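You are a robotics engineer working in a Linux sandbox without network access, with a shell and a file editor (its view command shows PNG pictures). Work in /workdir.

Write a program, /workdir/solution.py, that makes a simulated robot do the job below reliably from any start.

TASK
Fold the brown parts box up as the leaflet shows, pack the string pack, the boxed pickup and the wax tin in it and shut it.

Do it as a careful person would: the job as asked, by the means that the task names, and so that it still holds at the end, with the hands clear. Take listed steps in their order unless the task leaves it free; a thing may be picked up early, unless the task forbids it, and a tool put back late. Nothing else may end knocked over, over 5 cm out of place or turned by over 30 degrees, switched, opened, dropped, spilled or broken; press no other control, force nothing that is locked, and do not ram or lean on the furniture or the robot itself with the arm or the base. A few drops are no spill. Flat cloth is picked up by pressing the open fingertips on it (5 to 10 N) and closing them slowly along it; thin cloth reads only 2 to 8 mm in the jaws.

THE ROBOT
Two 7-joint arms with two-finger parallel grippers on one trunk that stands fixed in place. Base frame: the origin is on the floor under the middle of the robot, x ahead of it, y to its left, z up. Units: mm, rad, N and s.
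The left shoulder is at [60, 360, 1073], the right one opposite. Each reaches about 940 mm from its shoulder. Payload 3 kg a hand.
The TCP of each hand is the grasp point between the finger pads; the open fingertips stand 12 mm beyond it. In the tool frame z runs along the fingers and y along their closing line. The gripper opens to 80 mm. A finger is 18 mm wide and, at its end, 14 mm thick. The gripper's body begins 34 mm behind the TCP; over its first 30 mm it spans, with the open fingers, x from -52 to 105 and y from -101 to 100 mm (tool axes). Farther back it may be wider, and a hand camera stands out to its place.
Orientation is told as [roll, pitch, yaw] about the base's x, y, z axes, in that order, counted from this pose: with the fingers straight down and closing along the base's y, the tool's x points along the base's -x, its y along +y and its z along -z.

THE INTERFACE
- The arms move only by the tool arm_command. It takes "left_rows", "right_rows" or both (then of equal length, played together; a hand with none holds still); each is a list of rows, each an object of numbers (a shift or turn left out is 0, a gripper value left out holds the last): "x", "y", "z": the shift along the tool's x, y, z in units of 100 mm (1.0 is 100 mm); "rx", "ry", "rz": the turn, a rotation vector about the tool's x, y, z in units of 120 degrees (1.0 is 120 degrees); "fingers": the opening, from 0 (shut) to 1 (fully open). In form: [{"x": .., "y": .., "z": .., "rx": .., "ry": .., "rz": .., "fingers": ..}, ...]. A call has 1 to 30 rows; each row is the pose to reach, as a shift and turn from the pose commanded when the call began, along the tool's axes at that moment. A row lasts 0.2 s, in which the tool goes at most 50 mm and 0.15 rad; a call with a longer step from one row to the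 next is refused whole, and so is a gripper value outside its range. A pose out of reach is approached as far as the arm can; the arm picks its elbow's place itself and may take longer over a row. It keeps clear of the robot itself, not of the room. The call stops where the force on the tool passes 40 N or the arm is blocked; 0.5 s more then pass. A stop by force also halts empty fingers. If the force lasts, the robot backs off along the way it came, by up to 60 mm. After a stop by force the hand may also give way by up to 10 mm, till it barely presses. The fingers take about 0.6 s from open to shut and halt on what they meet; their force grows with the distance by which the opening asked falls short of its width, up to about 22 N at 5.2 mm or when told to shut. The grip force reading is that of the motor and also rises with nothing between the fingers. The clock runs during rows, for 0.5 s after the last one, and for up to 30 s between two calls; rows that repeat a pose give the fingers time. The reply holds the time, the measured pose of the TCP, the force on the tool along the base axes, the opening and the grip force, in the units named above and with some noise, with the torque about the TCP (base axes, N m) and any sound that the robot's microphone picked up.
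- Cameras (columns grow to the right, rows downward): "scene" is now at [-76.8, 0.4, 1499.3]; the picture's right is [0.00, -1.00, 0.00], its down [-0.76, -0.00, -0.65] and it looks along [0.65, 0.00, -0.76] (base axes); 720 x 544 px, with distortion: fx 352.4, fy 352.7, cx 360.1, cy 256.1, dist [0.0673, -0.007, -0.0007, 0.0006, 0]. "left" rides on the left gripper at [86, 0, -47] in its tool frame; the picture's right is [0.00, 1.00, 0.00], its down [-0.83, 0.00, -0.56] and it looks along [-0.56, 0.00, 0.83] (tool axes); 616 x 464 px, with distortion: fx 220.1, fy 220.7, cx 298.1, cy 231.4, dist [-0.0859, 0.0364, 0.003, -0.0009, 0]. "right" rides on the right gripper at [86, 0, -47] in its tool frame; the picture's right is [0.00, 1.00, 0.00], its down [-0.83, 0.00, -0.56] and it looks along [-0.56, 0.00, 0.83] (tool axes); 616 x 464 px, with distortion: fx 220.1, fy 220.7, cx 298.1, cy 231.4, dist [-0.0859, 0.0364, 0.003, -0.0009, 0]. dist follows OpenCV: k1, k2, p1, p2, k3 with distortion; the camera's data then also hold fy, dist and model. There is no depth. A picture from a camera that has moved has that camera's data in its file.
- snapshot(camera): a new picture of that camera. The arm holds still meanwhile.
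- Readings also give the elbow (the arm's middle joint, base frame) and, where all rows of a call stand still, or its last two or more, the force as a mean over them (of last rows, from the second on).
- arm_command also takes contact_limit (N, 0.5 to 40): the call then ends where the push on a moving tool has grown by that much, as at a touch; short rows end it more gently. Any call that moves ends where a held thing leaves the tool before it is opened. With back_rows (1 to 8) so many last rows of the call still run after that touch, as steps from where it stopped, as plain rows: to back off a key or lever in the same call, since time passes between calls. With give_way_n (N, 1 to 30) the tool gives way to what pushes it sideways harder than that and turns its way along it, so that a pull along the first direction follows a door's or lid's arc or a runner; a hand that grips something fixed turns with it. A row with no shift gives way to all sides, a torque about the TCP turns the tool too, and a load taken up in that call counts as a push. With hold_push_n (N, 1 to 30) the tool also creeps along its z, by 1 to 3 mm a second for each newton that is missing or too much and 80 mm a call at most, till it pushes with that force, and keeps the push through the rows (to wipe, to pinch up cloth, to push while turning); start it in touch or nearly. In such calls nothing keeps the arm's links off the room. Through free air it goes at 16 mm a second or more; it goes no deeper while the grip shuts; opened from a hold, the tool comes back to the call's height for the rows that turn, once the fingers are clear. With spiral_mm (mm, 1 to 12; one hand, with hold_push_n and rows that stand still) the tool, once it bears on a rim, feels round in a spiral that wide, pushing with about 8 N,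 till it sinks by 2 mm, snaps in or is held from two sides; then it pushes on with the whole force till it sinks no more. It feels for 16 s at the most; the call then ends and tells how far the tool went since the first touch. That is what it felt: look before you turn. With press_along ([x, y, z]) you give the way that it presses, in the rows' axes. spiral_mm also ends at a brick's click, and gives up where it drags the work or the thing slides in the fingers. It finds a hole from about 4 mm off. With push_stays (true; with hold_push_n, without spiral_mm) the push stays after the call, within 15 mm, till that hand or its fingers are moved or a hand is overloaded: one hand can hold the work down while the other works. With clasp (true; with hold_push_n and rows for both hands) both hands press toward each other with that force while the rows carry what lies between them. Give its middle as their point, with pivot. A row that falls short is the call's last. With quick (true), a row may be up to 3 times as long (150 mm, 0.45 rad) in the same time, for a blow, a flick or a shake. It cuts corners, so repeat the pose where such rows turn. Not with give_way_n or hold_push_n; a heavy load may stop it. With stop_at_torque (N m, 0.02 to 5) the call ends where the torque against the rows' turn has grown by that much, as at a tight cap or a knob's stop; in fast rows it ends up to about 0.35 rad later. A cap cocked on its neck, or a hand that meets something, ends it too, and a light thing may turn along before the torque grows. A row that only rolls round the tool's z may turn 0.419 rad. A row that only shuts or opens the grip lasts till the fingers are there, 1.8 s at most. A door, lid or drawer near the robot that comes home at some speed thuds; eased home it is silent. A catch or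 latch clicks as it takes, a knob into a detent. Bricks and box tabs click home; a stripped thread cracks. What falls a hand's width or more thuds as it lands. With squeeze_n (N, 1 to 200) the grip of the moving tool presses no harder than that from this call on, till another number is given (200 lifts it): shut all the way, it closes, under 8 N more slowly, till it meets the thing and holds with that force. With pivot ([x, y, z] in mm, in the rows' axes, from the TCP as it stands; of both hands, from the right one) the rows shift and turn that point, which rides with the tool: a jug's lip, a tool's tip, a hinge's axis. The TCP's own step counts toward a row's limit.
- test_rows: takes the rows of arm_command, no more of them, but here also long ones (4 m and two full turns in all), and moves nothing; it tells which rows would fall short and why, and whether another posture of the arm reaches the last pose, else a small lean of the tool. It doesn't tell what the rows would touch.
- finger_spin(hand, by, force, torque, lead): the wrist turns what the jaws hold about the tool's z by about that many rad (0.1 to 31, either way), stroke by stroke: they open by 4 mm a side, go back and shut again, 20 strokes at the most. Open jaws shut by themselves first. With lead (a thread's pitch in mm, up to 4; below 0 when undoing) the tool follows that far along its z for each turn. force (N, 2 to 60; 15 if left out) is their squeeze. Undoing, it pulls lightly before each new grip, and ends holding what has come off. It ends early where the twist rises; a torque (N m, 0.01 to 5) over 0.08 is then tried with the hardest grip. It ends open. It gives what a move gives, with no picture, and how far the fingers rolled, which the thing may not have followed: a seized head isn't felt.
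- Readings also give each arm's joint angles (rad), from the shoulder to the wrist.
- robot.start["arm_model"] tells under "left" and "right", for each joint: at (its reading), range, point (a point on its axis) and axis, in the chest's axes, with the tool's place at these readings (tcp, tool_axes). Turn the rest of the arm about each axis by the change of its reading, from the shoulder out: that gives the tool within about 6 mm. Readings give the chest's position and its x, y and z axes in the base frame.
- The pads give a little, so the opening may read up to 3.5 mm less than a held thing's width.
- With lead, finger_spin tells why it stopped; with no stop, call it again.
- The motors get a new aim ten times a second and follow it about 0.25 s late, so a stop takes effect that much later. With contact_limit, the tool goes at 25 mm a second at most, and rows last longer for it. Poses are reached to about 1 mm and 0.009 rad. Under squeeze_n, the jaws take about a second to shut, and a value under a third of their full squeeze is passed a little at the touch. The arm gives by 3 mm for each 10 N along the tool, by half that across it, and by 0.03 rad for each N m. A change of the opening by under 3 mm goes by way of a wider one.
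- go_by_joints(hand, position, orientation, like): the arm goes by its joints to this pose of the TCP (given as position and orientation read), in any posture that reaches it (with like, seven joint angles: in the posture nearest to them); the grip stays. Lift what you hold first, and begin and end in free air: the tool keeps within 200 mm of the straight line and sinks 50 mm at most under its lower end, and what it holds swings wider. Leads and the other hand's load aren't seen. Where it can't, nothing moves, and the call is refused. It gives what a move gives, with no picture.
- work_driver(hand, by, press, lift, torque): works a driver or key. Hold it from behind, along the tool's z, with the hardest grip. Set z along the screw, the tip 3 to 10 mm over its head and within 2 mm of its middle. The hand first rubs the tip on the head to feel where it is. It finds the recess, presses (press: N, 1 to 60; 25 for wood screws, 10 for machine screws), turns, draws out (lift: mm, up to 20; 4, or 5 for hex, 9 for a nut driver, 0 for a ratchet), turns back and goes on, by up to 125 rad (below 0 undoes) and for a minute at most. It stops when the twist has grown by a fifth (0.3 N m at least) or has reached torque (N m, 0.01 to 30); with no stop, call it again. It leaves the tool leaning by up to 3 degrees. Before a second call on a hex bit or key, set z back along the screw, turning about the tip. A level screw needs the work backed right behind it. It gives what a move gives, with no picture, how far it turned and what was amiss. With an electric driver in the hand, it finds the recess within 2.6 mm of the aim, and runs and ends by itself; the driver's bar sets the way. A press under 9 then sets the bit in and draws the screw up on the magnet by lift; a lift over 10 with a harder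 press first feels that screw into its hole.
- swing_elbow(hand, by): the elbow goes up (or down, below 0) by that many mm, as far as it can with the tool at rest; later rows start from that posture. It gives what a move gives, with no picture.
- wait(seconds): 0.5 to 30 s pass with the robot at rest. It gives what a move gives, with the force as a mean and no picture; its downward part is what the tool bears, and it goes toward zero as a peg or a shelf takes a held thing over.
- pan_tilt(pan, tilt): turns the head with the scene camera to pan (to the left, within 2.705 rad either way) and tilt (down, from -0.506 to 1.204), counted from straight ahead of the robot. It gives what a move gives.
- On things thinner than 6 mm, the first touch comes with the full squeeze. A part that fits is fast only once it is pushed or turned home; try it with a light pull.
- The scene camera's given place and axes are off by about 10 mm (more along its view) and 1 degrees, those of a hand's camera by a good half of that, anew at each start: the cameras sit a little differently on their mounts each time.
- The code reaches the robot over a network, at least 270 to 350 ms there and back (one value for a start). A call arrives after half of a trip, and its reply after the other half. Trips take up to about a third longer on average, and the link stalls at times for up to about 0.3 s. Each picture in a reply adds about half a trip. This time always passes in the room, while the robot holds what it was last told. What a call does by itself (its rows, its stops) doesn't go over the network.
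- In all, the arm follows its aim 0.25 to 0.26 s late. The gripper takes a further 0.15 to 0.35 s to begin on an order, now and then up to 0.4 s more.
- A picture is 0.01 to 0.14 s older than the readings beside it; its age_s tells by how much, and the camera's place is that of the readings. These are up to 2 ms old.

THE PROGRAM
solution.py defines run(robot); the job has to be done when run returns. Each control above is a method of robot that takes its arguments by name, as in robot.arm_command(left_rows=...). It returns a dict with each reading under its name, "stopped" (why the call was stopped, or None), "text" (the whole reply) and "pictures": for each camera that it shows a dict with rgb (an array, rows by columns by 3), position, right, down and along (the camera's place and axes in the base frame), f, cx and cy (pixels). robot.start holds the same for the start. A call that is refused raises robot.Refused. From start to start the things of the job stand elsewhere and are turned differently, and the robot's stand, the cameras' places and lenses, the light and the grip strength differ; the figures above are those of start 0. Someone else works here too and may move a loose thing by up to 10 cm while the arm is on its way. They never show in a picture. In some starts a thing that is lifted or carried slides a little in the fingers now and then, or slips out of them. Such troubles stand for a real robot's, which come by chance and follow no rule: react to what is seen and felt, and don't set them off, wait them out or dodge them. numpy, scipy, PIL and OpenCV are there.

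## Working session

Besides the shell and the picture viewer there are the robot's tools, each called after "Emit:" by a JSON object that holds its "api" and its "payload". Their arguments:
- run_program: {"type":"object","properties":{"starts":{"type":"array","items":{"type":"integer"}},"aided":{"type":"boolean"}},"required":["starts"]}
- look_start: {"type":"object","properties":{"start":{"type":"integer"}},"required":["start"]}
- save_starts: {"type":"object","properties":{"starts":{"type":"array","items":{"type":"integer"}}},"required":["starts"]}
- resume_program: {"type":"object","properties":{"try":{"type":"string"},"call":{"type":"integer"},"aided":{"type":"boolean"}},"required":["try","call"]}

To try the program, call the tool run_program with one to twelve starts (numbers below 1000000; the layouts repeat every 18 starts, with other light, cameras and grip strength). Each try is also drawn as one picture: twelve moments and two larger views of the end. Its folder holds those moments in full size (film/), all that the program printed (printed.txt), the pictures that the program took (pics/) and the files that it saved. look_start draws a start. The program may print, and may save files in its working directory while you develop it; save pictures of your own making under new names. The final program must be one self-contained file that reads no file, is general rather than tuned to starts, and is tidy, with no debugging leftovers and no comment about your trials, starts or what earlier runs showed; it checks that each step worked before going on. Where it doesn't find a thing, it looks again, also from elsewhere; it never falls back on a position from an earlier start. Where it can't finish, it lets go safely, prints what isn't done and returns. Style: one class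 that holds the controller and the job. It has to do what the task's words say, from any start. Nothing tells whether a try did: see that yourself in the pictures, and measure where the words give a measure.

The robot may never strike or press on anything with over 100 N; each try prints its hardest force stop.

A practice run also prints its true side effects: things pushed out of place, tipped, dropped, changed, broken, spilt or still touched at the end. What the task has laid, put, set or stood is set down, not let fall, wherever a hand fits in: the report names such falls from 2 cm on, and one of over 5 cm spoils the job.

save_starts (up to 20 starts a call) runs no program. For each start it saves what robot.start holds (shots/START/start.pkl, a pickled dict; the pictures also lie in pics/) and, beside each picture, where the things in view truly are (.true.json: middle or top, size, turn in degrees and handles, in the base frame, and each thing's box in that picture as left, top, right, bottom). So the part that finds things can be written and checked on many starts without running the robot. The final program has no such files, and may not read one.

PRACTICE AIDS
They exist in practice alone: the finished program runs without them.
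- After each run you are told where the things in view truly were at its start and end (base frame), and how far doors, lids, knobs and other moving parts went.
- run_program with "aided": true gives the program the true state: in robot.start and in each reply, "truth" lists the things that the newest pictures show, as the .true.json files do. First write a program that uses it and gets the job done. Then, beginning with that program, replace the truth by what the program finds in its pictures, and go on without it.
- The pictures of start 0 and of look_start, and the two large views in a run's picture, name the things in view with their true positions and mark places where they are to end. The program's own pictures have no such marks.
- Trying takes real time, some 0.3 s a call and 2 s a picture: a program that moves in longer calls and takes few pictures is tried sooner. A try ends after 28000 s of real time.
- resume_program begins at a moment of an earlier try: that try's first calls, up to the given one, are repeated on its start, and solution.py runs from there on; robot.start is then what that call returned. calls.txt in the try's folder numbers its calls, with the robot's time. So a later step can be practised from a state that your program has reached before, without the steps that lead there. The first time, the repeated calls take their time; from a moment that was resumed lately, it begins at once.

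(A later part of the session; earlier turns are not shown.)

Emit:
{"api": "run_program", "payload": {"starts": [3], "aided": true}}

```text
start 3: the program ran to its end; ended at 27 s after 22 calls; force stops 0; side effects: none; picture: runs/002_start3/film.png
truly, at the start (base frame, mm): brown parts box middle [488.0, -1.0, 741.0], turned -3.0 degrees; string pack middle [741.0, 136.0, 748.0], turned 98.0 degrees; brown parts box inside top [488.0, 1.0, 743.0], turned -3.0 degrees; boxed pickup middle [748.0, 3.0, 750.0], turned 65.0 degrees; wax tin middle [707.0, -123.0, 749.0], turned -172.0 degrees; brown parts box right lid wing middle [592.0, 185.0, 741.0], turned to 0.0 degrees (shut 90.0, open 0.0); brown parts box lid flap middle [500.0, 273.0, 741.0], turned to 0.0 degrees (shut 90.0, open 0.0); brown parts box lid middle [496.0, 186.0, 741.0], turned to -0.0 degrees (shut 90.0, open 0.0); brown parts box right back ear middle [598.0, 90.0, 741.0], turned to 0.0 degrees (shut 90.0, open 0.0); brown parts box inner wall middle [481.0, -152.0, 741.0], turned to 0.0 degrees (shut 90.0, open 0.0); brown parts box wall top middle [482.0, -125.0, 741.0], turned to -0.0 degrees (shut 90.0, open 0.0); brown parts box back wall middle [492.0, 95.0, 741.0], turned to -0.0 degrees (shut 90.0, open 0.0); brown parts box front wall middle [483.0, -97.0, 741.0], turned to -0.0 degrees (shut 90.0, open 0.0); brown parts box right front ear middle [589.0, -103.0, 741.0], turned to -0.0 degrees (shut 90.0, open 0.0); brown parts box left lid wing middle [401.0, 194.0, 741.0], turned to 0.0 degrees (shut 90.0, open 0.0); pin block middle [768.0, 465.0, 749.0], turned -90.0 degrees
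truly, at the end (base frame, mm): brown parts box middle [488.0, -1.0, 741.0], turned -3.0 degrees; string pack middle [741.0, 136.0, 748.0], turned 98.0 degrees; brown parts box inside top [488.0, 1.0, 743.0], turned -3.0 degrees; boxed pickup middle [748.0, 3.0, 750.0], turned 65.0 degrees; wax tin middle [707.0, -123.0, 749.0], turned -172.0 degrees; brown parts box back wall middle [492.0, 95.0, 741.0], turned to -0.0 degrees (shut 90.0, open 0.0); brown parts box right back ear middle [598.0, 90.0, 741.0], turned to 0.0 degrees (shut 90.0, open 0.0); brown parts box right side middle [594.0, -6.0, 741.0], turned to -0.0 degrees (shut 90.0, open 0.0); brown parts box lid middle [496.0, 186.0, 741.0], turned to -0.0 degrees (shut 90.0, open 0.0); brown parts box left back ear middle [386.0, 100.0, 741.0], turned to 0.0 degrees (shut 90.0, open 0.0); brown parts box left side middle [382.0, 4.0, 741.0], turned to -0.0 degrees (shut 90.0, open 0.0); brown parts box front wall middle [483.0, -97.0, 741.0], turned to -0.0 degrees (shut 90.0, open 0.0); brown parts box right lid wing middle [592.0, 185.0, 741.0], turned to 0.0 degrees (shut 90.0, open 0.0); brown parts box right front ear middle [589.0, -103.0, 741.0], turned to -0.0 degrees (shut 90.0, open 0.0); brown parts box wall top middle [482.0, -125.0, 741.0], turned to -0.0 degrees (shut 90.0, open 0.0); brown parts box left lid wing middle [401.0, 194.0, 741.0], turned to 0.0 degrees (shut 90.0, open 0.0)
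truly, parts that move: brown parts box right lid wing turns from 90 (shut) to 0 (open) degrees: 0 at the start, 0 to 0 on the way, 0 at the end; brown parts box lid flap turns from 90 (shut) to 0 (open) degrees: 0 at the start, 0 to 0 on the way, 0 at the end; brown parts box lid turns from 90 (shut) to 0 (open) degrees: -0 at the start, -0 to -0 on the way, -0 at the end; brown parts box right back ear turns from 90 (shut) to 0 (open) degrees: 0 at the start, 0 to 0 on the way, 0 at the end; brown parts box inner wall turns from 90 (shut) to 0 (open) degrees: 0 at the start, 0 to 0 on the way, 0 at the end; brown parts box wall top turns from 90 (shut) to 0 (open) degrees: -0 at the start, -0 to -0 on the way, -0 at the end; brown parts box back wall turns from 90 (shut) to 0 (open) degrees: -0 at the start, -0 to -0 on the way, -0 at the end; brown parts box front wall turns from 90 (shut) to 0 (open) degrees: -0 at the start, -0 to -0 on the way, -0 at the end
 [558.9, 381.6, 1049.7]
left_orientation: [0.0, 0.0, 0.0]
left_contact_force: [0.3, -0.6, -0.2]
left_torque: [-0.02, -0.01, 0.02]
left_grip_width: 80.1
left_gripper_force: 0.1
left_joint angles: [-0.024, -0.119, -0.017, 2.265, -0.003, 0.995, -0.04]
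left_elbow: [110.3, 363.6, 1396.5]
right_position: [793.0, -29.0, 880.8]
right_orientation: [0.0, -0.501, 0.002]
right_contact_force: [-0.1, -0.3, 0.8]
right_torque: [0.04, 0.04, 0.01]
right_grip_width: 80.0
right_gripper_force: 0.0
right_joint angles: [0.405, 0.857, 0.033, 1.412, -0.518, 0.461, 0.84]
right_elbow: [327.6, -241.7, 1220.1]
right joints allow a turn about the tool's z of: [1.92, -4.712]
chest position: [-0.2, 0.1, 1072.9]
chest axes: [[1.0, 0.0, 0.0002], [0.0, 1.0, 0.0], [-0.0002, 0.0, 1.0]]
head pan, tilt: [0.093, 0.873]
t: 12.7
left_position: [559.3, 381.6, 1049.4]
left_orientation: [0.0, 0.0, 0.0]
left_contact_force: [0.5, -0.6, -1.1]
left_torque: [0.01, 0.0, 0.02]
left_grip_width: 80.1
left_gripper_force: 0.1
left_joint angles: [-0.024, -0.119, -0.017, 2.265, -0.002, 0.995, -0.04]
left_elbow: [110.3, 363.6, 1396.5]
right_position: [792.4, -125.2, 956.6]
right_orientation: [0.0, -0.499, 0.003]
right_contact_force: [0.6, -1.0, -0.2]
right_torque: [0.02, 0.03, -0.04]
right_grip_width: 80.0
right_gripper_force: 0.0
right_joint angles: [0.206, 0.62, 0.124, 1.635, -0.492, 0.452, 0.682]
right_elbow: [300.9, -298.4, 1283.2]
right joints allow a turn about the tool's z of: [2.269, -4.538]
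chest position: [0.1, 0.2, 1072.9]
chest axes: [[1.0, -0.0001, -0.0002], [0.0001, 1.0, -0.0001], [0.0002, 0.0001, 1.0]]
head pan, tilt: [0.093, 0.873]
t: 14.7
left_position: [559.2, 381.6, 1049.5]
left_orientation: [0.0, 0.0, 0.0]
left_contact_force: [-0.4, -0.1, -1.0]
left_torque: [-0.01, 0.01, 0.0]
left_grip_width: 80.1
left_gripper_force: 0.0
left_joint angles: [-0.024, -0.119, -0.017, 2.265, -0.003, 0.995, -0.04]
left_elbow: [110.3, 363.6, 1396.5]
right_position: [790.8, -126.9, 881.2]
right_orientation: [-0.002, -0.501, 0.002]
right_contact_force: [0.4, -0.8, 0.0]
right_torque: [-0.02, 0.02, 0.01]
right_grip_width: 80.0
right_gripper_force: 0.0
right_joint angles: [0.251, 0.74, 0.051, 1.632, -0.545, 0.328, 0.757]
right_elbow: [325.9, -286.5, 1250.3]
right joints allow a turn about the tool's z of: [2.269, -4.712]
chest position: [0.1, 0.1, 1072.9]
chest axes: [[1.0, 0.0, -0.0001], [0.0, 1.0, 0.0], [0.0001, 0.0, 1.0]]
head pan, tilt: [0.093, 0.873]
taken dict_keys(['stopped', 'text', 'taken', 'truth', 'pictures'])
```

```bash
cd /workdir; ls runs/002_start3 runs/002_start3/*/; head -c 3000 runs/002_start3/printed.txt; cat runs/002_start3/calls.txt | cut -c1-200
```

```text
runs/002_start3:
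calls.txt
film
film.png
pics
printed.txt
solution.py

runs/002_start3/film/:
00_0s.png
01_0s.png
02_5s.png
03_5s.png
04_11s.png
05_11s.png
06_17s.png
07_17s.png
08_24s.png
09_24s.png
10_27s.png
11_27s.png

runs/002_start3/pics/:
000_left.json
000_left.png
000_right.json
000_right.png
000_scene.json
000_scene.png
003_right.json
003_right.png
006_right.json
006_right.png
008_right.json
008_right.png
011_right.json
011_right.png
013_right.json
013_right.png
015_right.json
015_right.png
019_right.json
019_right.png
021_right.json
021_right.png
024_right.json
024_right.png
026_right.json
026_right.png
['Refused', 'start']
t: 1.5
left_position: [558.5, 381.5, 1049.0]
left_orientation: [-0.002, -0.002, 0.0]
left_contact_force: [0.7, 0.1, -1.1]
left_torque: [0.0, -0.01, -0.01]
left_grip_width: 80.1
left_gripper_force: 0.1
left_joint angles: [-0.024, -0.12, -0.019, 2.271, 0.0, 0.991, -0.044]
left_elbow: [103.2, 361.3, 1394.6]
right_position: [511.6, -244.4, 1061.8]
right_orientation: [0.0, 0.0, 0.0]
right_contact_force: [0.2, -0.5, 0.2]
right_torque: [0.01, 0.0, -0.02]
right_grip_width: 80.0
right_gripper_force: 0.0
right_joint angles: [0.12, -0.234, 0.124, 2.353, 0.035, 1.023, 0.223]
right_elbow: [61.9, -349.7, 1397.1]
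left joints allow a turn about the tool's z of: [3.665, -2.094]
chest position: [0.2, -0.0, 1072.9]
chest axes: [[1.0, 0.0001, -0.0002], [-0.0001, 1.0, 0.0001], [0.0002, -0.0001, 1.0]]
head pan, tilt: [0.093, 0.873]
dict_keys(['stopped', 'text', 't', 'left_position', 'left_orientation', 'left_contact_force', 'left_torque', 'left_grip_width', 'left_gripper_force', 'left_joint angles', 'left_elbow', 'right_position', 'right_orientation', 'right_contact_force', 'right_torque', 'right_grip_width', 'right_gripper_force', 'right_joint angles', 'right_elbow', "left joints allow a turn about the tool's z of", 'chest position', 'chest axes', 'head pan, tilt', 'truth', 'pictures']) None
t: 4.7
left_position: [559.2, 381.2, 1049.6]
left_orientation: [0.0, 0.0, 0.0]
left_contact_force: [0.3, -0.5, -0.2]
left_torque: [0.0, -0.01, 0.01]
left_grip_width: 80.1
left_gripper_force: 0.1
left_joint angles: [-0.024, -0.119, -0.017, 2.265, -0.002, 0.995, -0.04]
left_elbow: [105.8, 362.9, 1396.5]
right_position: [788.8, 92.4, 959.0]
right_orientation: [-0.005, -0.497, 0.0]
right_contact_force: [0.0, 0.1, -0.7]
right_torque: [0.0, -0.02, 0.0]
right_grip_width: 80.0
right_gripper_force: 0.1
right_joint angles: [0.541, 0.984, 0.096, 0.969, -0.483, 0.82, 0.846]
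right_elbow: [321.7, -192.3, 1178.0]
right joints allow a turn about the tool's z of: [1.396, -4.538]
chest position: [0.1, 0.3, 1072.9]
chest axes: [[1.0, 0.0002, -0.0001], [-0.0002, 1.0, -0.0001], [0.0001, 0.0001, 1.0]]
head pan, tilt: [0.093, 0.873]
t: 6.5
left_position: [559.0, 380.9, 1049.7]
left_orientation: [0.0, 0.0, 0.0]
left_contact_force: [-0.5, -0.2, 0.4]
left_torque: [0.03, 0.04, 0.01]
left_grip_width: 80.1
left_gripper_force: 0.0
left_joint angles: [-0.024, -0.119, -0.017, 2.265, -0.002, 0.995, -0.038]
left_elbow: [104.2, 362.2, 1396.8]
right_position: [789.1, 92.2, 879.2]
right_orientation: [-0.003, -0.503, 0.0]
right_contact_force: [-0.1, 0.7, 1.5]
right_torque: [0.02, 0.03, 0.02]
right_grip_width: 80.0
right_gripper_force: 0.0
right_joint angles: [0.553, 1.101, 0.061, 0.96, -0.503, 0.709, 0.895]
right_elbow: [328.8, -187.5, 1142.9]
right joints allow a turn about the tool's z of: [1.396, -4.712]
chest position: [-0.1, 0.1, 1072.9]
chest axes: [[1.0, 0.0, 0.0001], [0.0, 1.0, 0.0], [-0.0001, 0.0, 1.0]]
head pan, tilt: [0.093, 0.873]
t: 8.9
left_position: [559.2, 381.2, 1049.6]
left_orie1 1.5 s arm_command
2 4.7 s arm_command
3 5.0 s snapshot
4 6.5 s arm_command
5 6.9 s snapshot
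6 8.9 s arm_command
7 9.2 s snapshot
8 10.7 s arm_command
9 11.1 s snapshot
10 12.7 s arm_command
11 13.1 s snapshot
12 14.7 s arm_command
13 15.1 s snapshot
14 17.1 s arm_command
15 18.8 s arm_command
16 19.1 s snapshot
17 20.8 s arm_command
18 21.2 s snapshot
19 23.9 s arm_command
20 24.2 s snapshot
21 26.3 s arm_command
22 26.6 s snapshot
```

View /workdir/runs/002_start3/film.png

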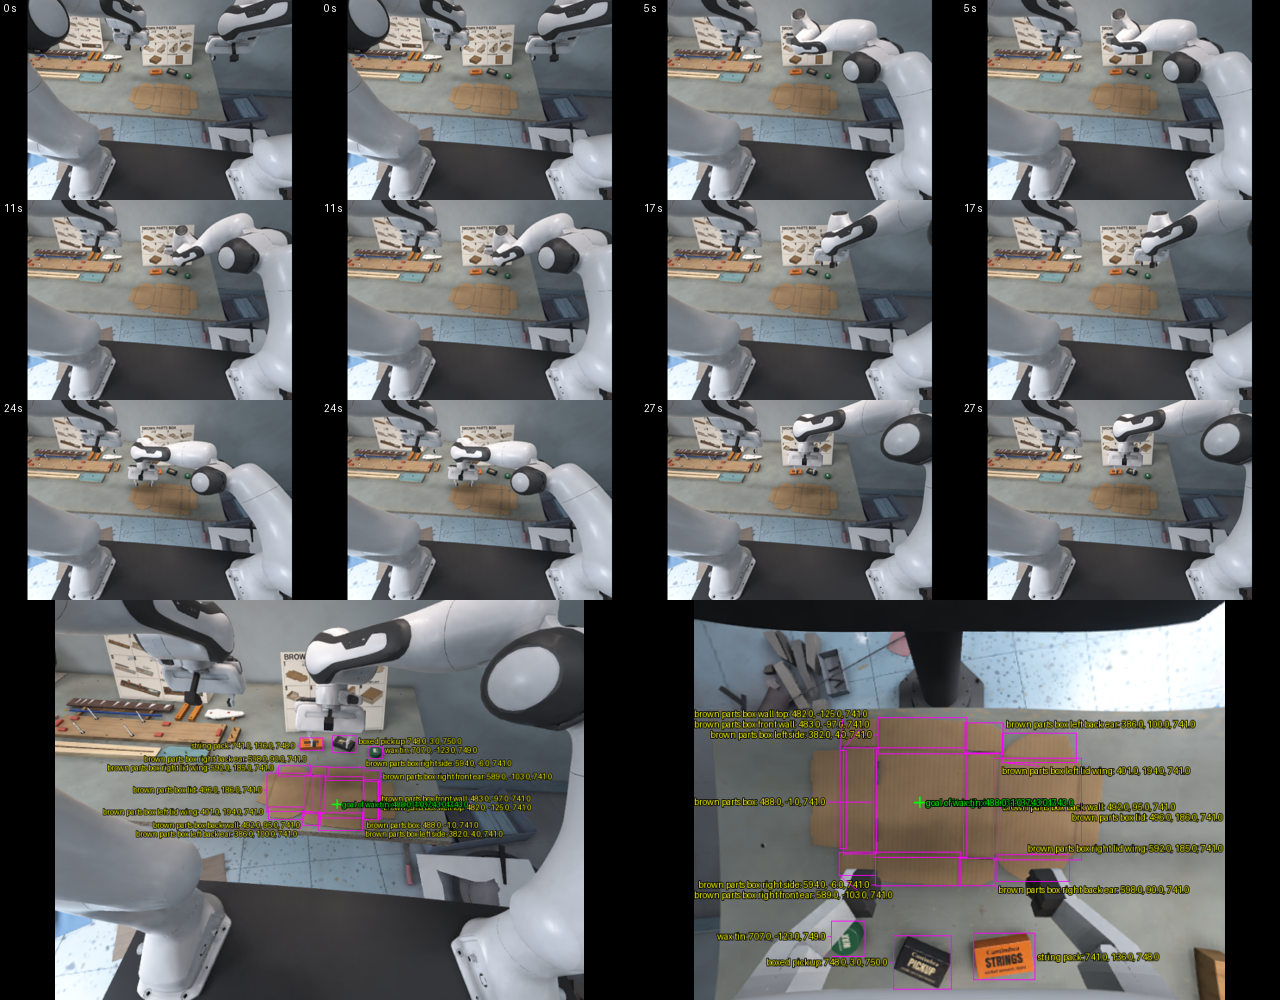

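```bash
cd /workdir/runs/002_start3/pics; python3 -c "
from PIL import Image
fs=['003','006','008','011','013','015']
W=Image.new('RGB',(616*3,464*2))
for i,f in enumerate(fs):
    m=Image.open(f+'_right.png'); print(m.size); W.paste(m.rotate(180).resize((616,464)),(616*(i//2),464*(i%2)))
W.save('/tmp/a.png')
fs=['019','021','024','026']
m=Image.open('019_right.png');w,h=m.size
W=Image.new('RGB',(w*2,h*2))
for i,f in enumerate(fs): W.paste(Image.open(f+'_right.png').rotate(180),(w*(i%2),h*(i//2)))
W.save('/tmp/b.png')
"
```

```text
(616, 464)
(616, 464)
(616, 464)
(616, 464)
(616, 464)
(616, 464)
```

View /tmp/a.png

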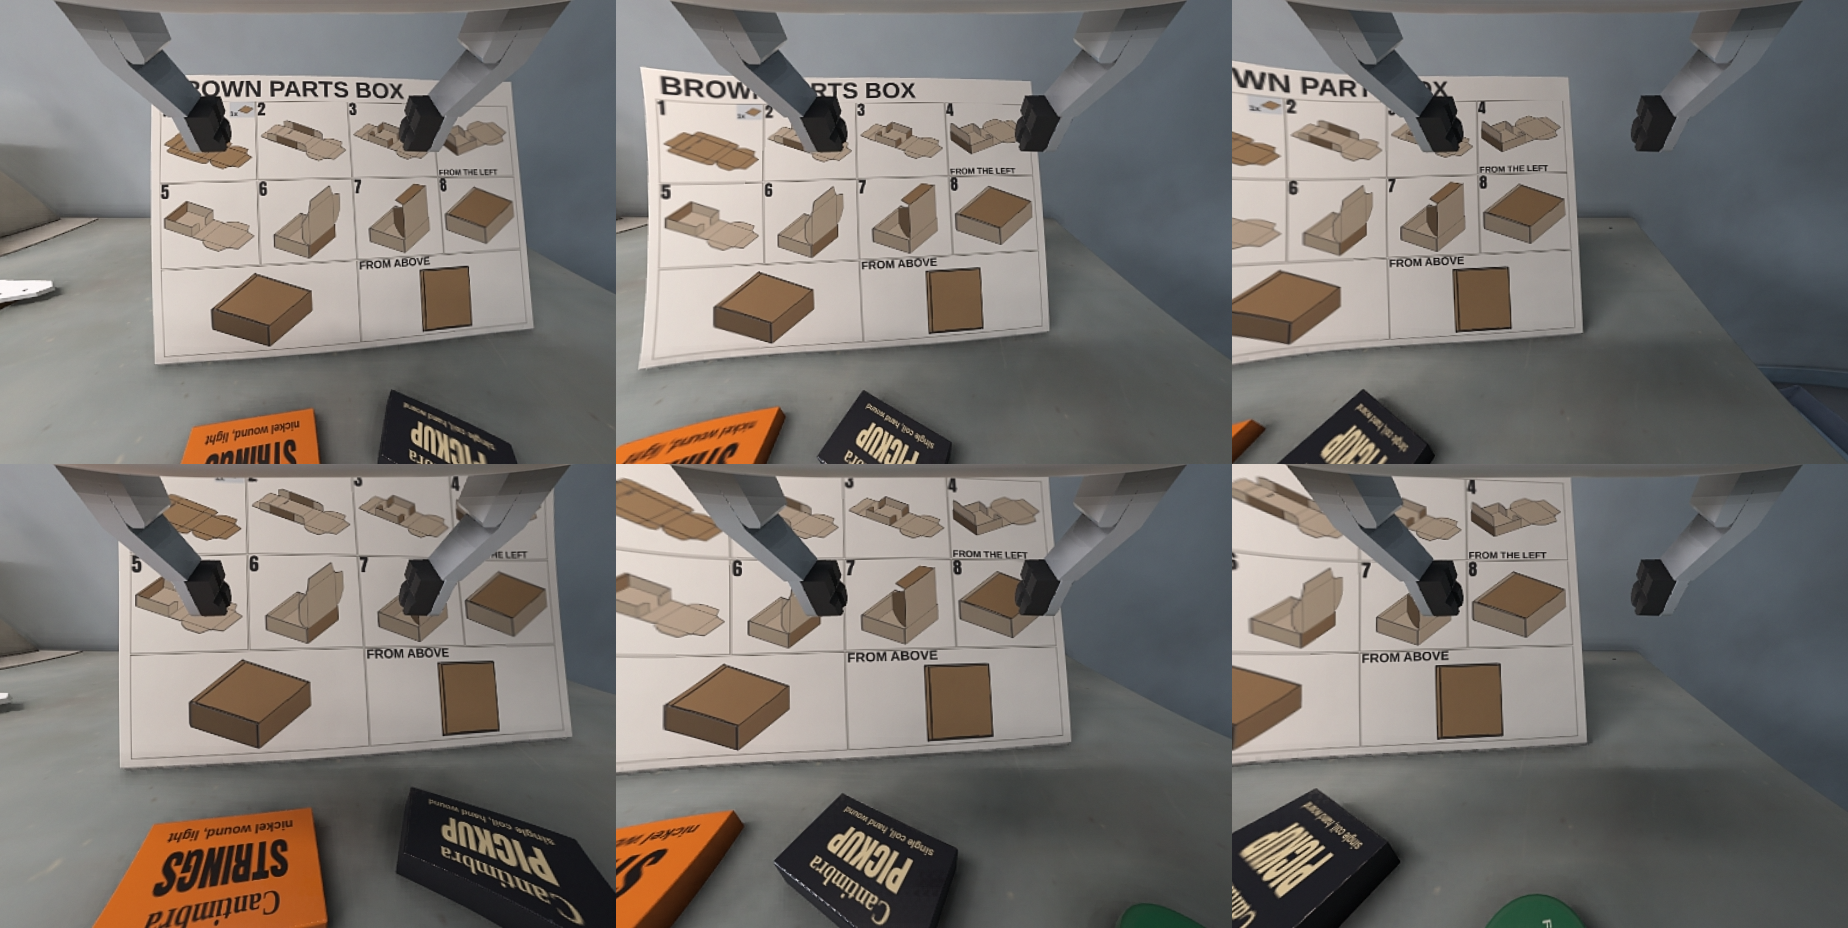

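View /tmp/b.png

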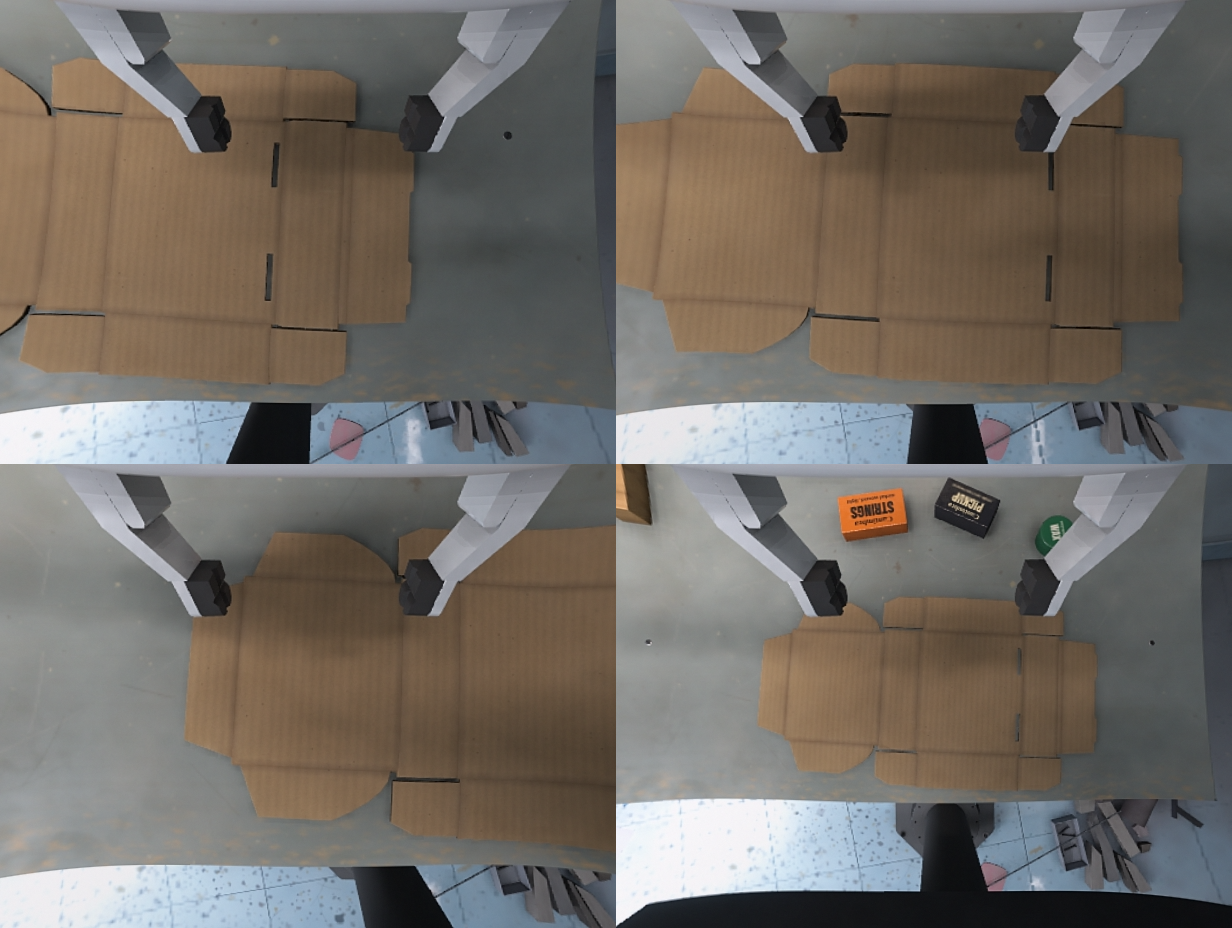

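```bash
cd /workdir; cat > dev/cam.py <<'E'
import json,numpy as np,cv2
from PIL import Image
def load(fn):
    d=json.load(open(fn.replace('.png','.json'))); d={k:(np.array(v) if isinstance(v,list) else v) for k,v in d.items()}
    d['rgb']=np.array(Image.open(fn).convert('RGB')); return d
def proj(c,P):
    P=np.asarray(P,float); q=(P-c['position'])@np.array([c['right'],c['down'],c['along']]).T
    x=q[...,0]/q[...,2]; y=q[...,1]/q[...,2]; k1,k2,p1,p2,k3=c['dist']; r2=x*x+y*y
    k=1+k1*r2+k2*r2**2+k3*r2**3
    u=x*k+2*p1*x*y+p2*(r2+2*x*x); v=y*k+p1*(r2+2*y*y)+2*p2*x*y
    return np.stack([u*c['f']+c['cx'],v*c['fy']+c['cy']],-1)
E
cat > /tmp/b.py <<'E'
import sys; sys.path.insert(0,'/workdir/dev')
from cam import *
m=Image.open('runs/002_start3/pics/011_right.png').rotate(180).crop((0,0,480,200)).resize((1680,700),Image.LANCZOS)
m2=Image.open('runs/002_start3/pics/008_right.png').rotate(180).crop((20,90,440,270)).resize((1680,720),Image.LANCZOS)
W=Image.new('RGB',(1680,1420));W.paste(m,(0,0));W.paste(m2,(0,700));W.save('/tmp/a.png')
c=load('runs/002_start3/pics/026_right.png'); print({k:v for k,v in c.items() if k!='rgb'})
a=np.radians(-2.6);s=3
V,U=np.meshgrid(np.arange(320,-210,-1/s),np.arange(160,-160,-1/s))
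P=np.stack([488+U*np.cos(a)-V*np.sin(a),-1+U*np.sin(a)+V*np.cos(a),743+0*U],-1)
q=proj(c,P).astype(np.float32)
o=cv2.remap(c['rgb'],q[...,0],q[...,1],cv2.INTER_CUBIC)
for v in range(300,-210,-50): cv2.line(o,((320-v)*s,0),((320-v)*s,2000),(0,0,255),1); cv2.putText(o,str(v),((320-v)*s,15),0,.5,(255,255,0))
for u in range(150,-160,-50): cv2.line(o,(0,(160-u)*s),(2000,(160-u)*s),(0,0,255),1); cv2.putText(o,str(u),(0,(160-u)*s),0,.5,(255,255,0))
Image.fromarray(o).save('/tmp/b.png')
E
python3 /tmp/b.py
```

```text
{'position': array([ 471. ,   50.7, 1036. ]), 'right': array([ 8.0e-04,  1.0e+00, -1.5e-03]), 'down': array([ 9.989e-01, -7.000e-04,  4.840e-02]), 'along': array([ 0.0484, -0.0015, -0.9989]), 'f': 220.1, 'cx': 298.1, 'cy': 231.4, 'fy': 220.7, 'dist': array([-0.0859,  0.0364,  0.003 , -0.0009,  0.    ]), 'model': 'radial', 'age_s': 0.022}
```

View /tmp/a.png

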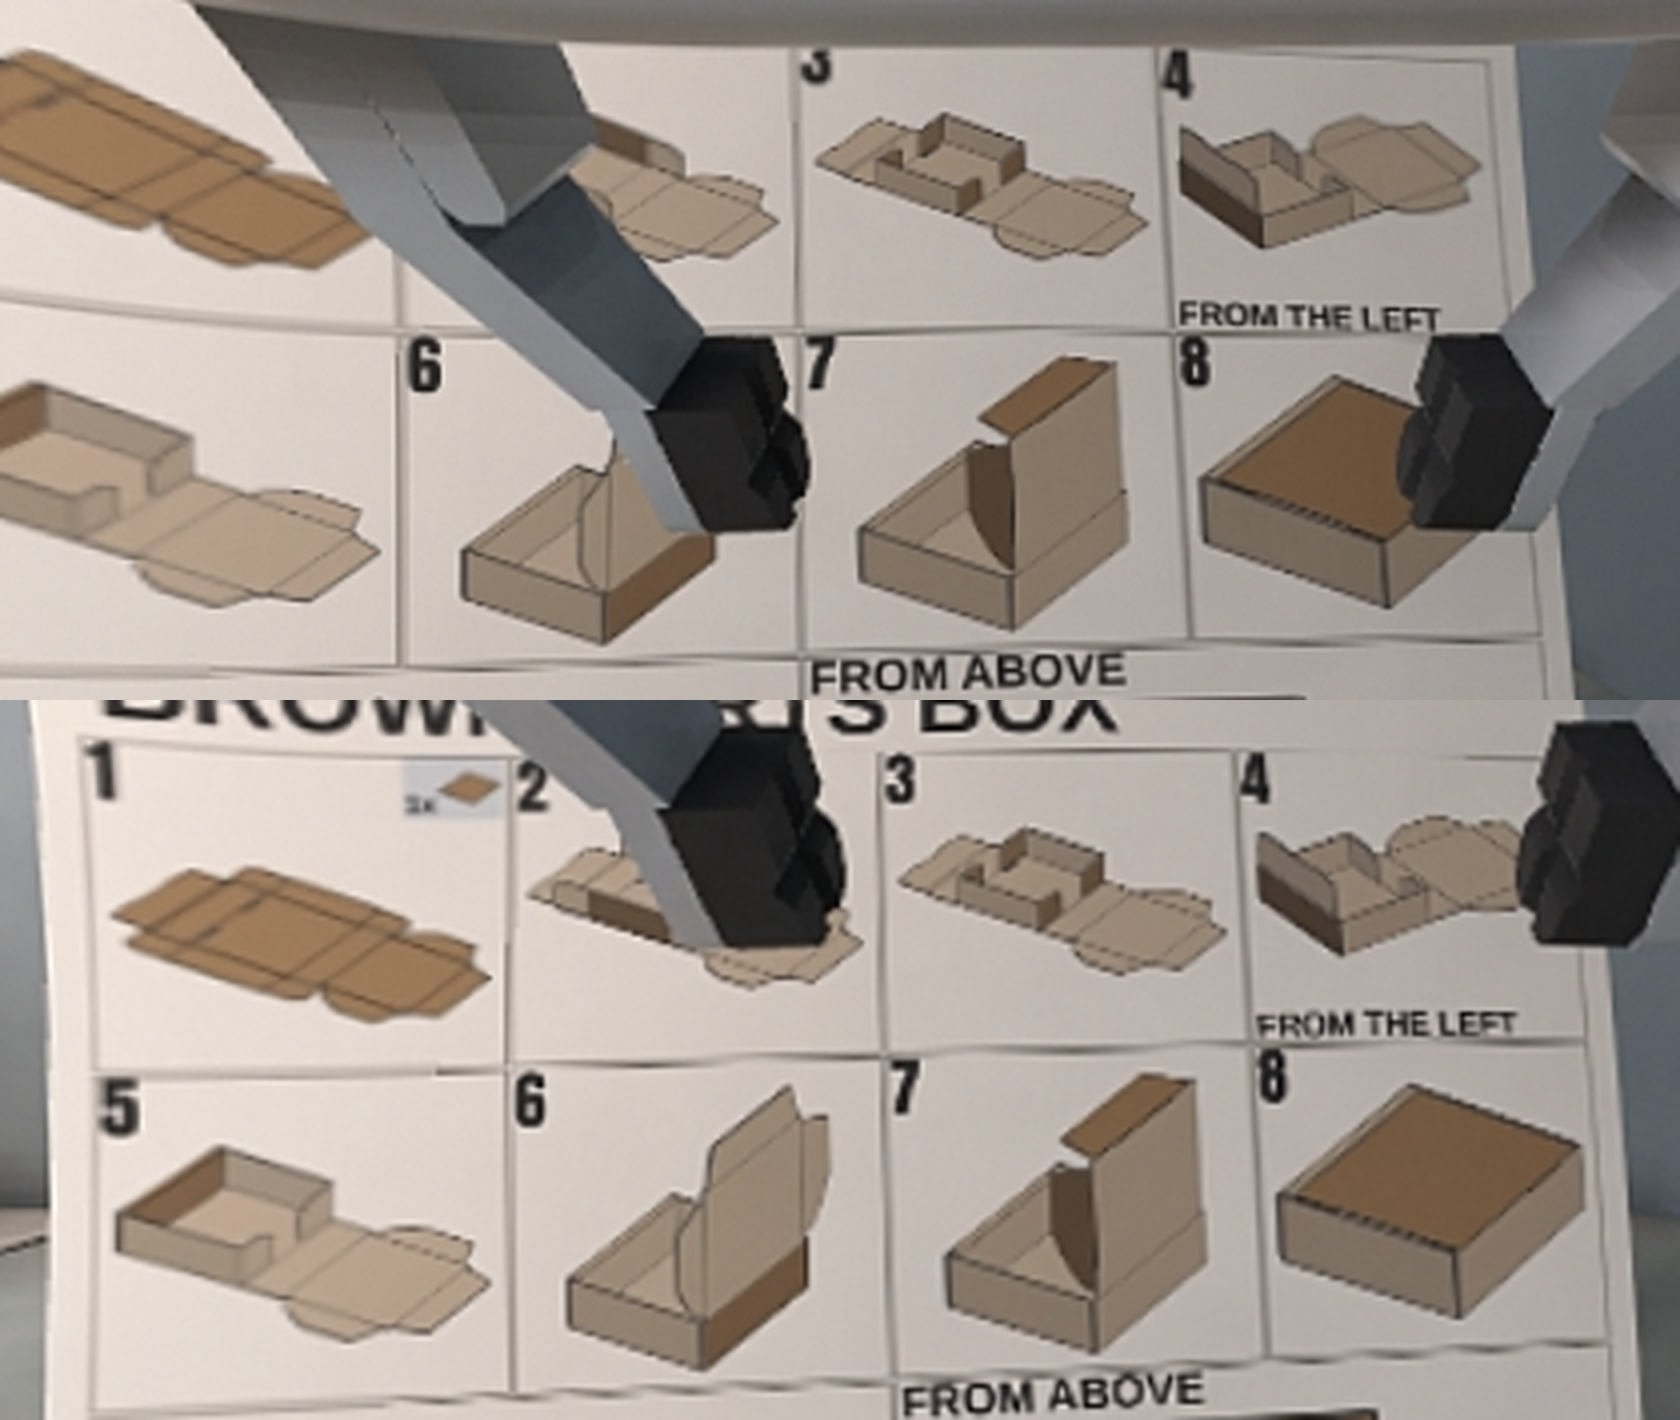

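View /tmp/b.png

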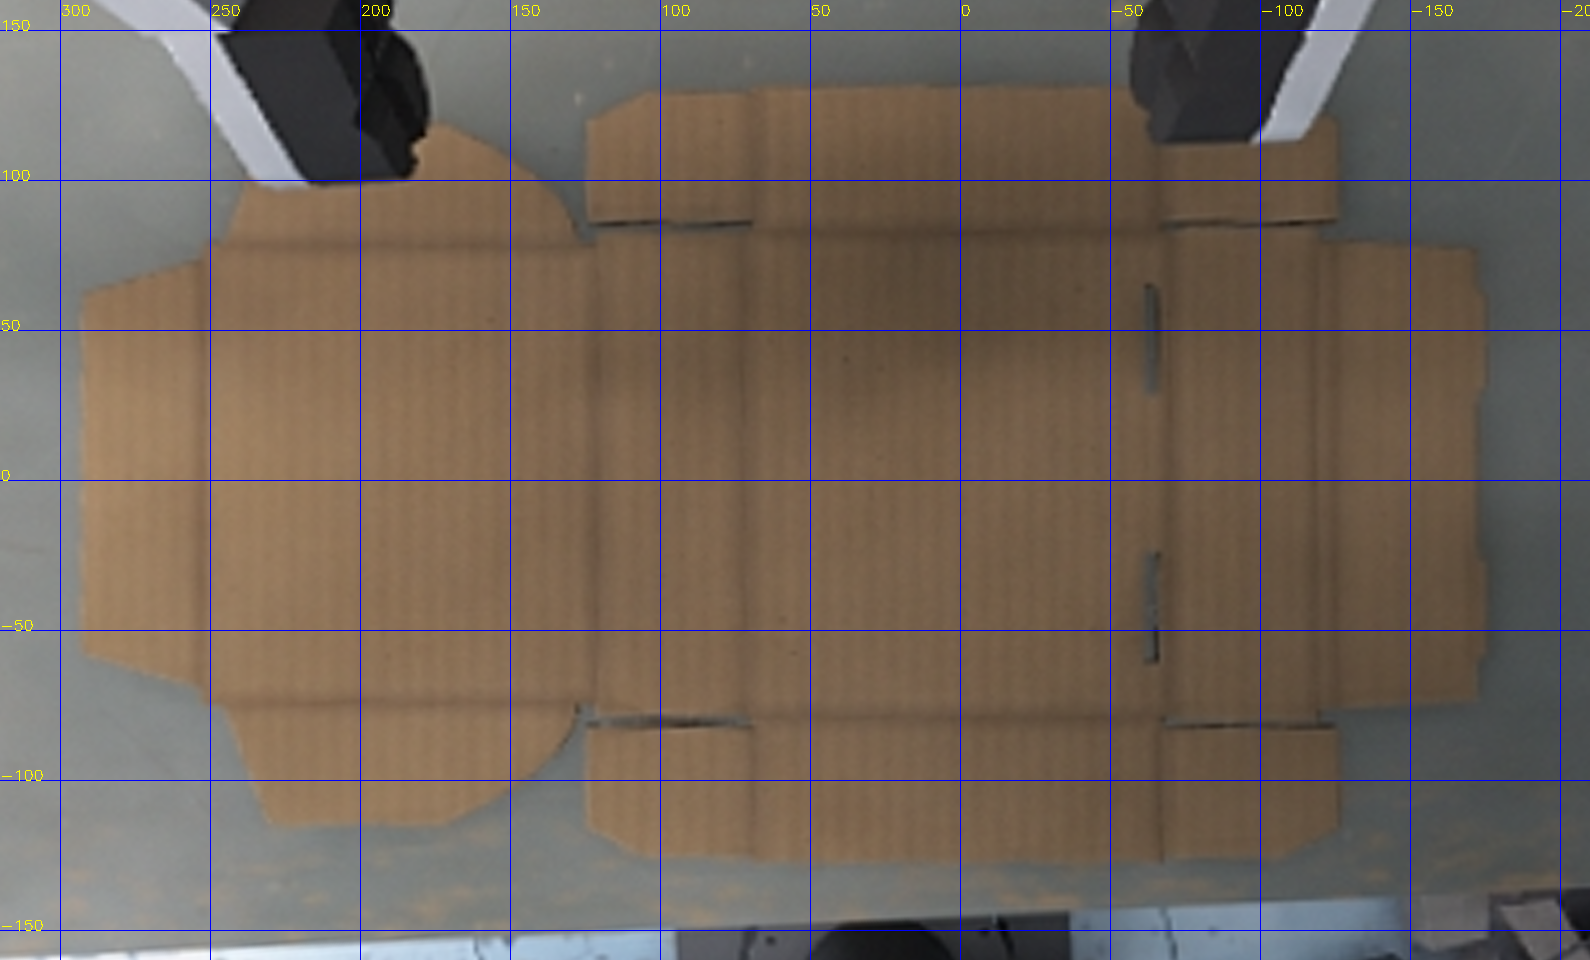

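```bash
cd /workdir; cat > dev/base0.py <<'E'
import numpy as np, time, pickle
from scipy.spatial.transform import Rotation as Rot
R0=np.diag([-1.,1,-1]); rad=np.radians
np.set_printoptions(precision=1,suppress=True,linewidth=200)
def rpy(r,p,y): return Rot.from_euler('xyz',[r,p,y]).as_matrix()@R0
def rot(ax,deg): return Rot.from_euler(ax,deg,degrees=True).as_matrix()
SH={'left side':'Ls','right side':'Rs','left front ear':'LFe','right front ear':'RFe','left back ear':'LBe','right back ear':'RBe','front wall':'F','wall top':'T','inner wall':'I','back wall':'B','lid':'Lid','left lid wing':'Lw','right lid wing':'Rw','lid flap':'Fl'}
class C:
    def __init__(s,robot):
        s.r=robot; s.last=robot.start; s.T={}
        if 'left_position' not in s.last: s.last=robot.wait(seconds=.5)
        s.cmd={h:s.meas(h) for h in ('left','right')}
        s.o=np.array([0,0,740.]); s.B=np.eye(3)
        s.take(s.last); s.frame()
    def take(s,r):
        t=r.get('truth'); s.now={}
        if t:
            for x in (t['things'] if isinstance(t,dict) else t): s.T[x['name']]=x; s.now[x['name']]=x
    def frame(s):
        b=s.T.get('brown parts box')
        if b: s.o=np.array([*b['centre'][:2],740.]); s.B=rot('z',b['yaw'])
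    def ang(s):
        b=s.now.get('brown parts box')
        o=f"box{s.B.T@(np.array(b['centre'])-s.o)} y{b['yaw']:.0f} t{b['tilt']} " if b else ''
        return o+' '.join(f"{v}={s.now['brown parts box '+k]['now']:.0f}" for k,v in SH.items() if 'brown parts box '+k in s.now and abs(s.now['brown parts box '+k]['now'])>.6)
    def log(s,tag,hs=('left','right')):
        o=f"{tag} t{s.last['t']:.0f} "
        for h in hs: o+=f"{h[0].upper()}{s.tip(h)} F{s.B.T@np.array(s.last[h+'_contact_force'])} "
        snd=[l for l in s.last['text'].split('\n') if 'sound' in l or 'hear' in l]
        print(o+s.ang(),(s.last['stopped'] or '')[:60],*snd)
    def snap(s,c):
        r=s.r.snapshot(camera=c); s.take(r); return r['pictures'][c]
    def meas(s,h): return np.array(s.last[h+'_position'],float), rpy(*s.last[h+'_orientation'])
    def tip(s,h,cmd=False):
        p,R=s.cmd[h] if cmd else s.meas(h); return s.B.T@(p+R[:,2]*12-s.o)
    def pose(s,h,q,R=None):
        R=s.cmd[h][1] if R is None else s.B@R
        return s.o+s.B@np.array(q,float)-12*R[:,2],R
    def path(s,h,pts,g=None,step=45,hold=0,**k):
        """pts: list of (tip in box frame, R in box frame or None)"""
        p0,Ra=s.cmd[h]; P=[]; pp,Rp=p0,Ra
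        for q,R in pts:
            R=Rp if R is None else s.B@R; p=s.o+s.B@np.array(q,float)-12*R[:,2]
            rv=Rot.from_matrix(Rp.T@R).as_rotvec()
            n=int(max(1,np.ceil(np.linalg.norm(p-pp)/step),np.ceil(np.linalg.norm(rv)/.14)))
            for i in range(1,n+1): P.append((pp+(p-pp)*i/n,Rp@Rot.from_rotvec(rv*i/n).as_matrix()))
            pp,Rp=p,R
        P+= [P[-1]]*hold
        if 'press_along' in k: k['press_along']=[float(x) for x in Ra.T@s.B@np.array(k['press_along'],float)]
        while P:
            p0,Ra=s.cmd[h]; rows=[]; n=0
            for p,R in P[:30]:
                b=Rot.from_matrix(Ra.T@R).as_rotvec()
                if np.linalg.norm(b)>2.0: break
                row=dict(zip(['x','y','z','rx','ry','rz'],map(float,[*(Ra.T@(p-p0)/100),*(b/rad(120))])))
                if g is not None: row['fingers']=g/80
                rows.append(row); n+=1
            s.last=s.r.arm_command(**{h+'_rows':rows},**k); s.take(s.last)
            if s.last['stopped'] or 'hold_push_n' in k or 'give_way_n' in k:
                s.sync(h)
                if s.last['stopped']: break
            else: s.cmd[h]=P[n-1]
            P=P[n:]
        return s.last
    def sync(s,h):
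        p,R=s.meas(h); f=R.T@np.array(s.last[h+'_contact_force'])
        s.cmd[h]=(p-R@(f*[.15,.15,.3]),R)
    def go(s,h,q,R=None,**k): return s.path(h,[(q,R)],**k)
    def fine(s,h,q,R=None,**k):
        s.go(h,q,R,hold=1,**k); R=s.B.T@s.cmd[h][1]
        s.cmd[h]=s.meas(h); return s.go(h,q,R,hold=1)
    def wait(s,t=.5): s.last=s.r.wait(seconds=t); s.take(s.last)
def O(yaw=0,tu=0,tv=0):
    """hand turned by yaw, its body leaning toward +u by tu and toward +v by tv"""
    return rot('x',-tv)@rot('y',tu)@rot('z',yaw)@R0
E
cat dev/base0.py > solution.py; cat >> solution.py <<'E'
def run(robot):
    c=C(robot)
    print(type(robot.start['truth']), len(c.now))
    c.go('right',[-150,-200,200],O(0),g=0)
    c.go('left',[0,50,230],O(0,-25),g=0); c.snap('left'); print([SH.get(n[16:],n) for n in c.now])
    c.fine('left',[55,55,15],O(-90,0,20))
    c.go('left',[55,55,-5],contact_limit=4,step=2); c.log('touch')
    r=c.go('left',c.tip('left',1),hold=6,hold_push_n=15,push_stays=True); c.log('hold'); print(r['text'][-300:])
    c.go('right',[-150,-40,60],O(0))
    c.fine('right',[-146,-40,10],O(0)); c.log('above')
    c.go('right',[-146,-40,-5],contact_limit=2,step=1); c.log('table')
    z=c.tip('right')[2]+.4
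    c.go('right',[-146,-40,z],hold=1);c.log('up')
    r=c.go('right',[-132,-40,z],contact_limit=4,step=1); c.log('edge');print(r['stopped'])
    u0=c.tip('right',1)[0]
    for a in (3,6,10,15,20,30,40,50,60,70):
        c.go('right',[u0+49.5*(1-np.cos(rad(a)))+.5,-40,z+49.5*np.sin(rad(a))*(1-a/400)],step=3,hold=2); c.log(f'a{a}')
        if a in(20,50): c.snap('right'); print([SH.get(n[16:],n) for n in c.now])
    for u in (-100,-92,-82,-72,-62):
        c.go('right',[u,-40,30],step=5,hold=2); c.log(f'u{u}')
        c.go('right',[-135,-40,22],step=10,hold=2); c.log(f'back')
    c.snap('right'); c.snap('left');c.snap('scene')
    c.wait(10); c.log('w')
E
```

```text
(no output)
```

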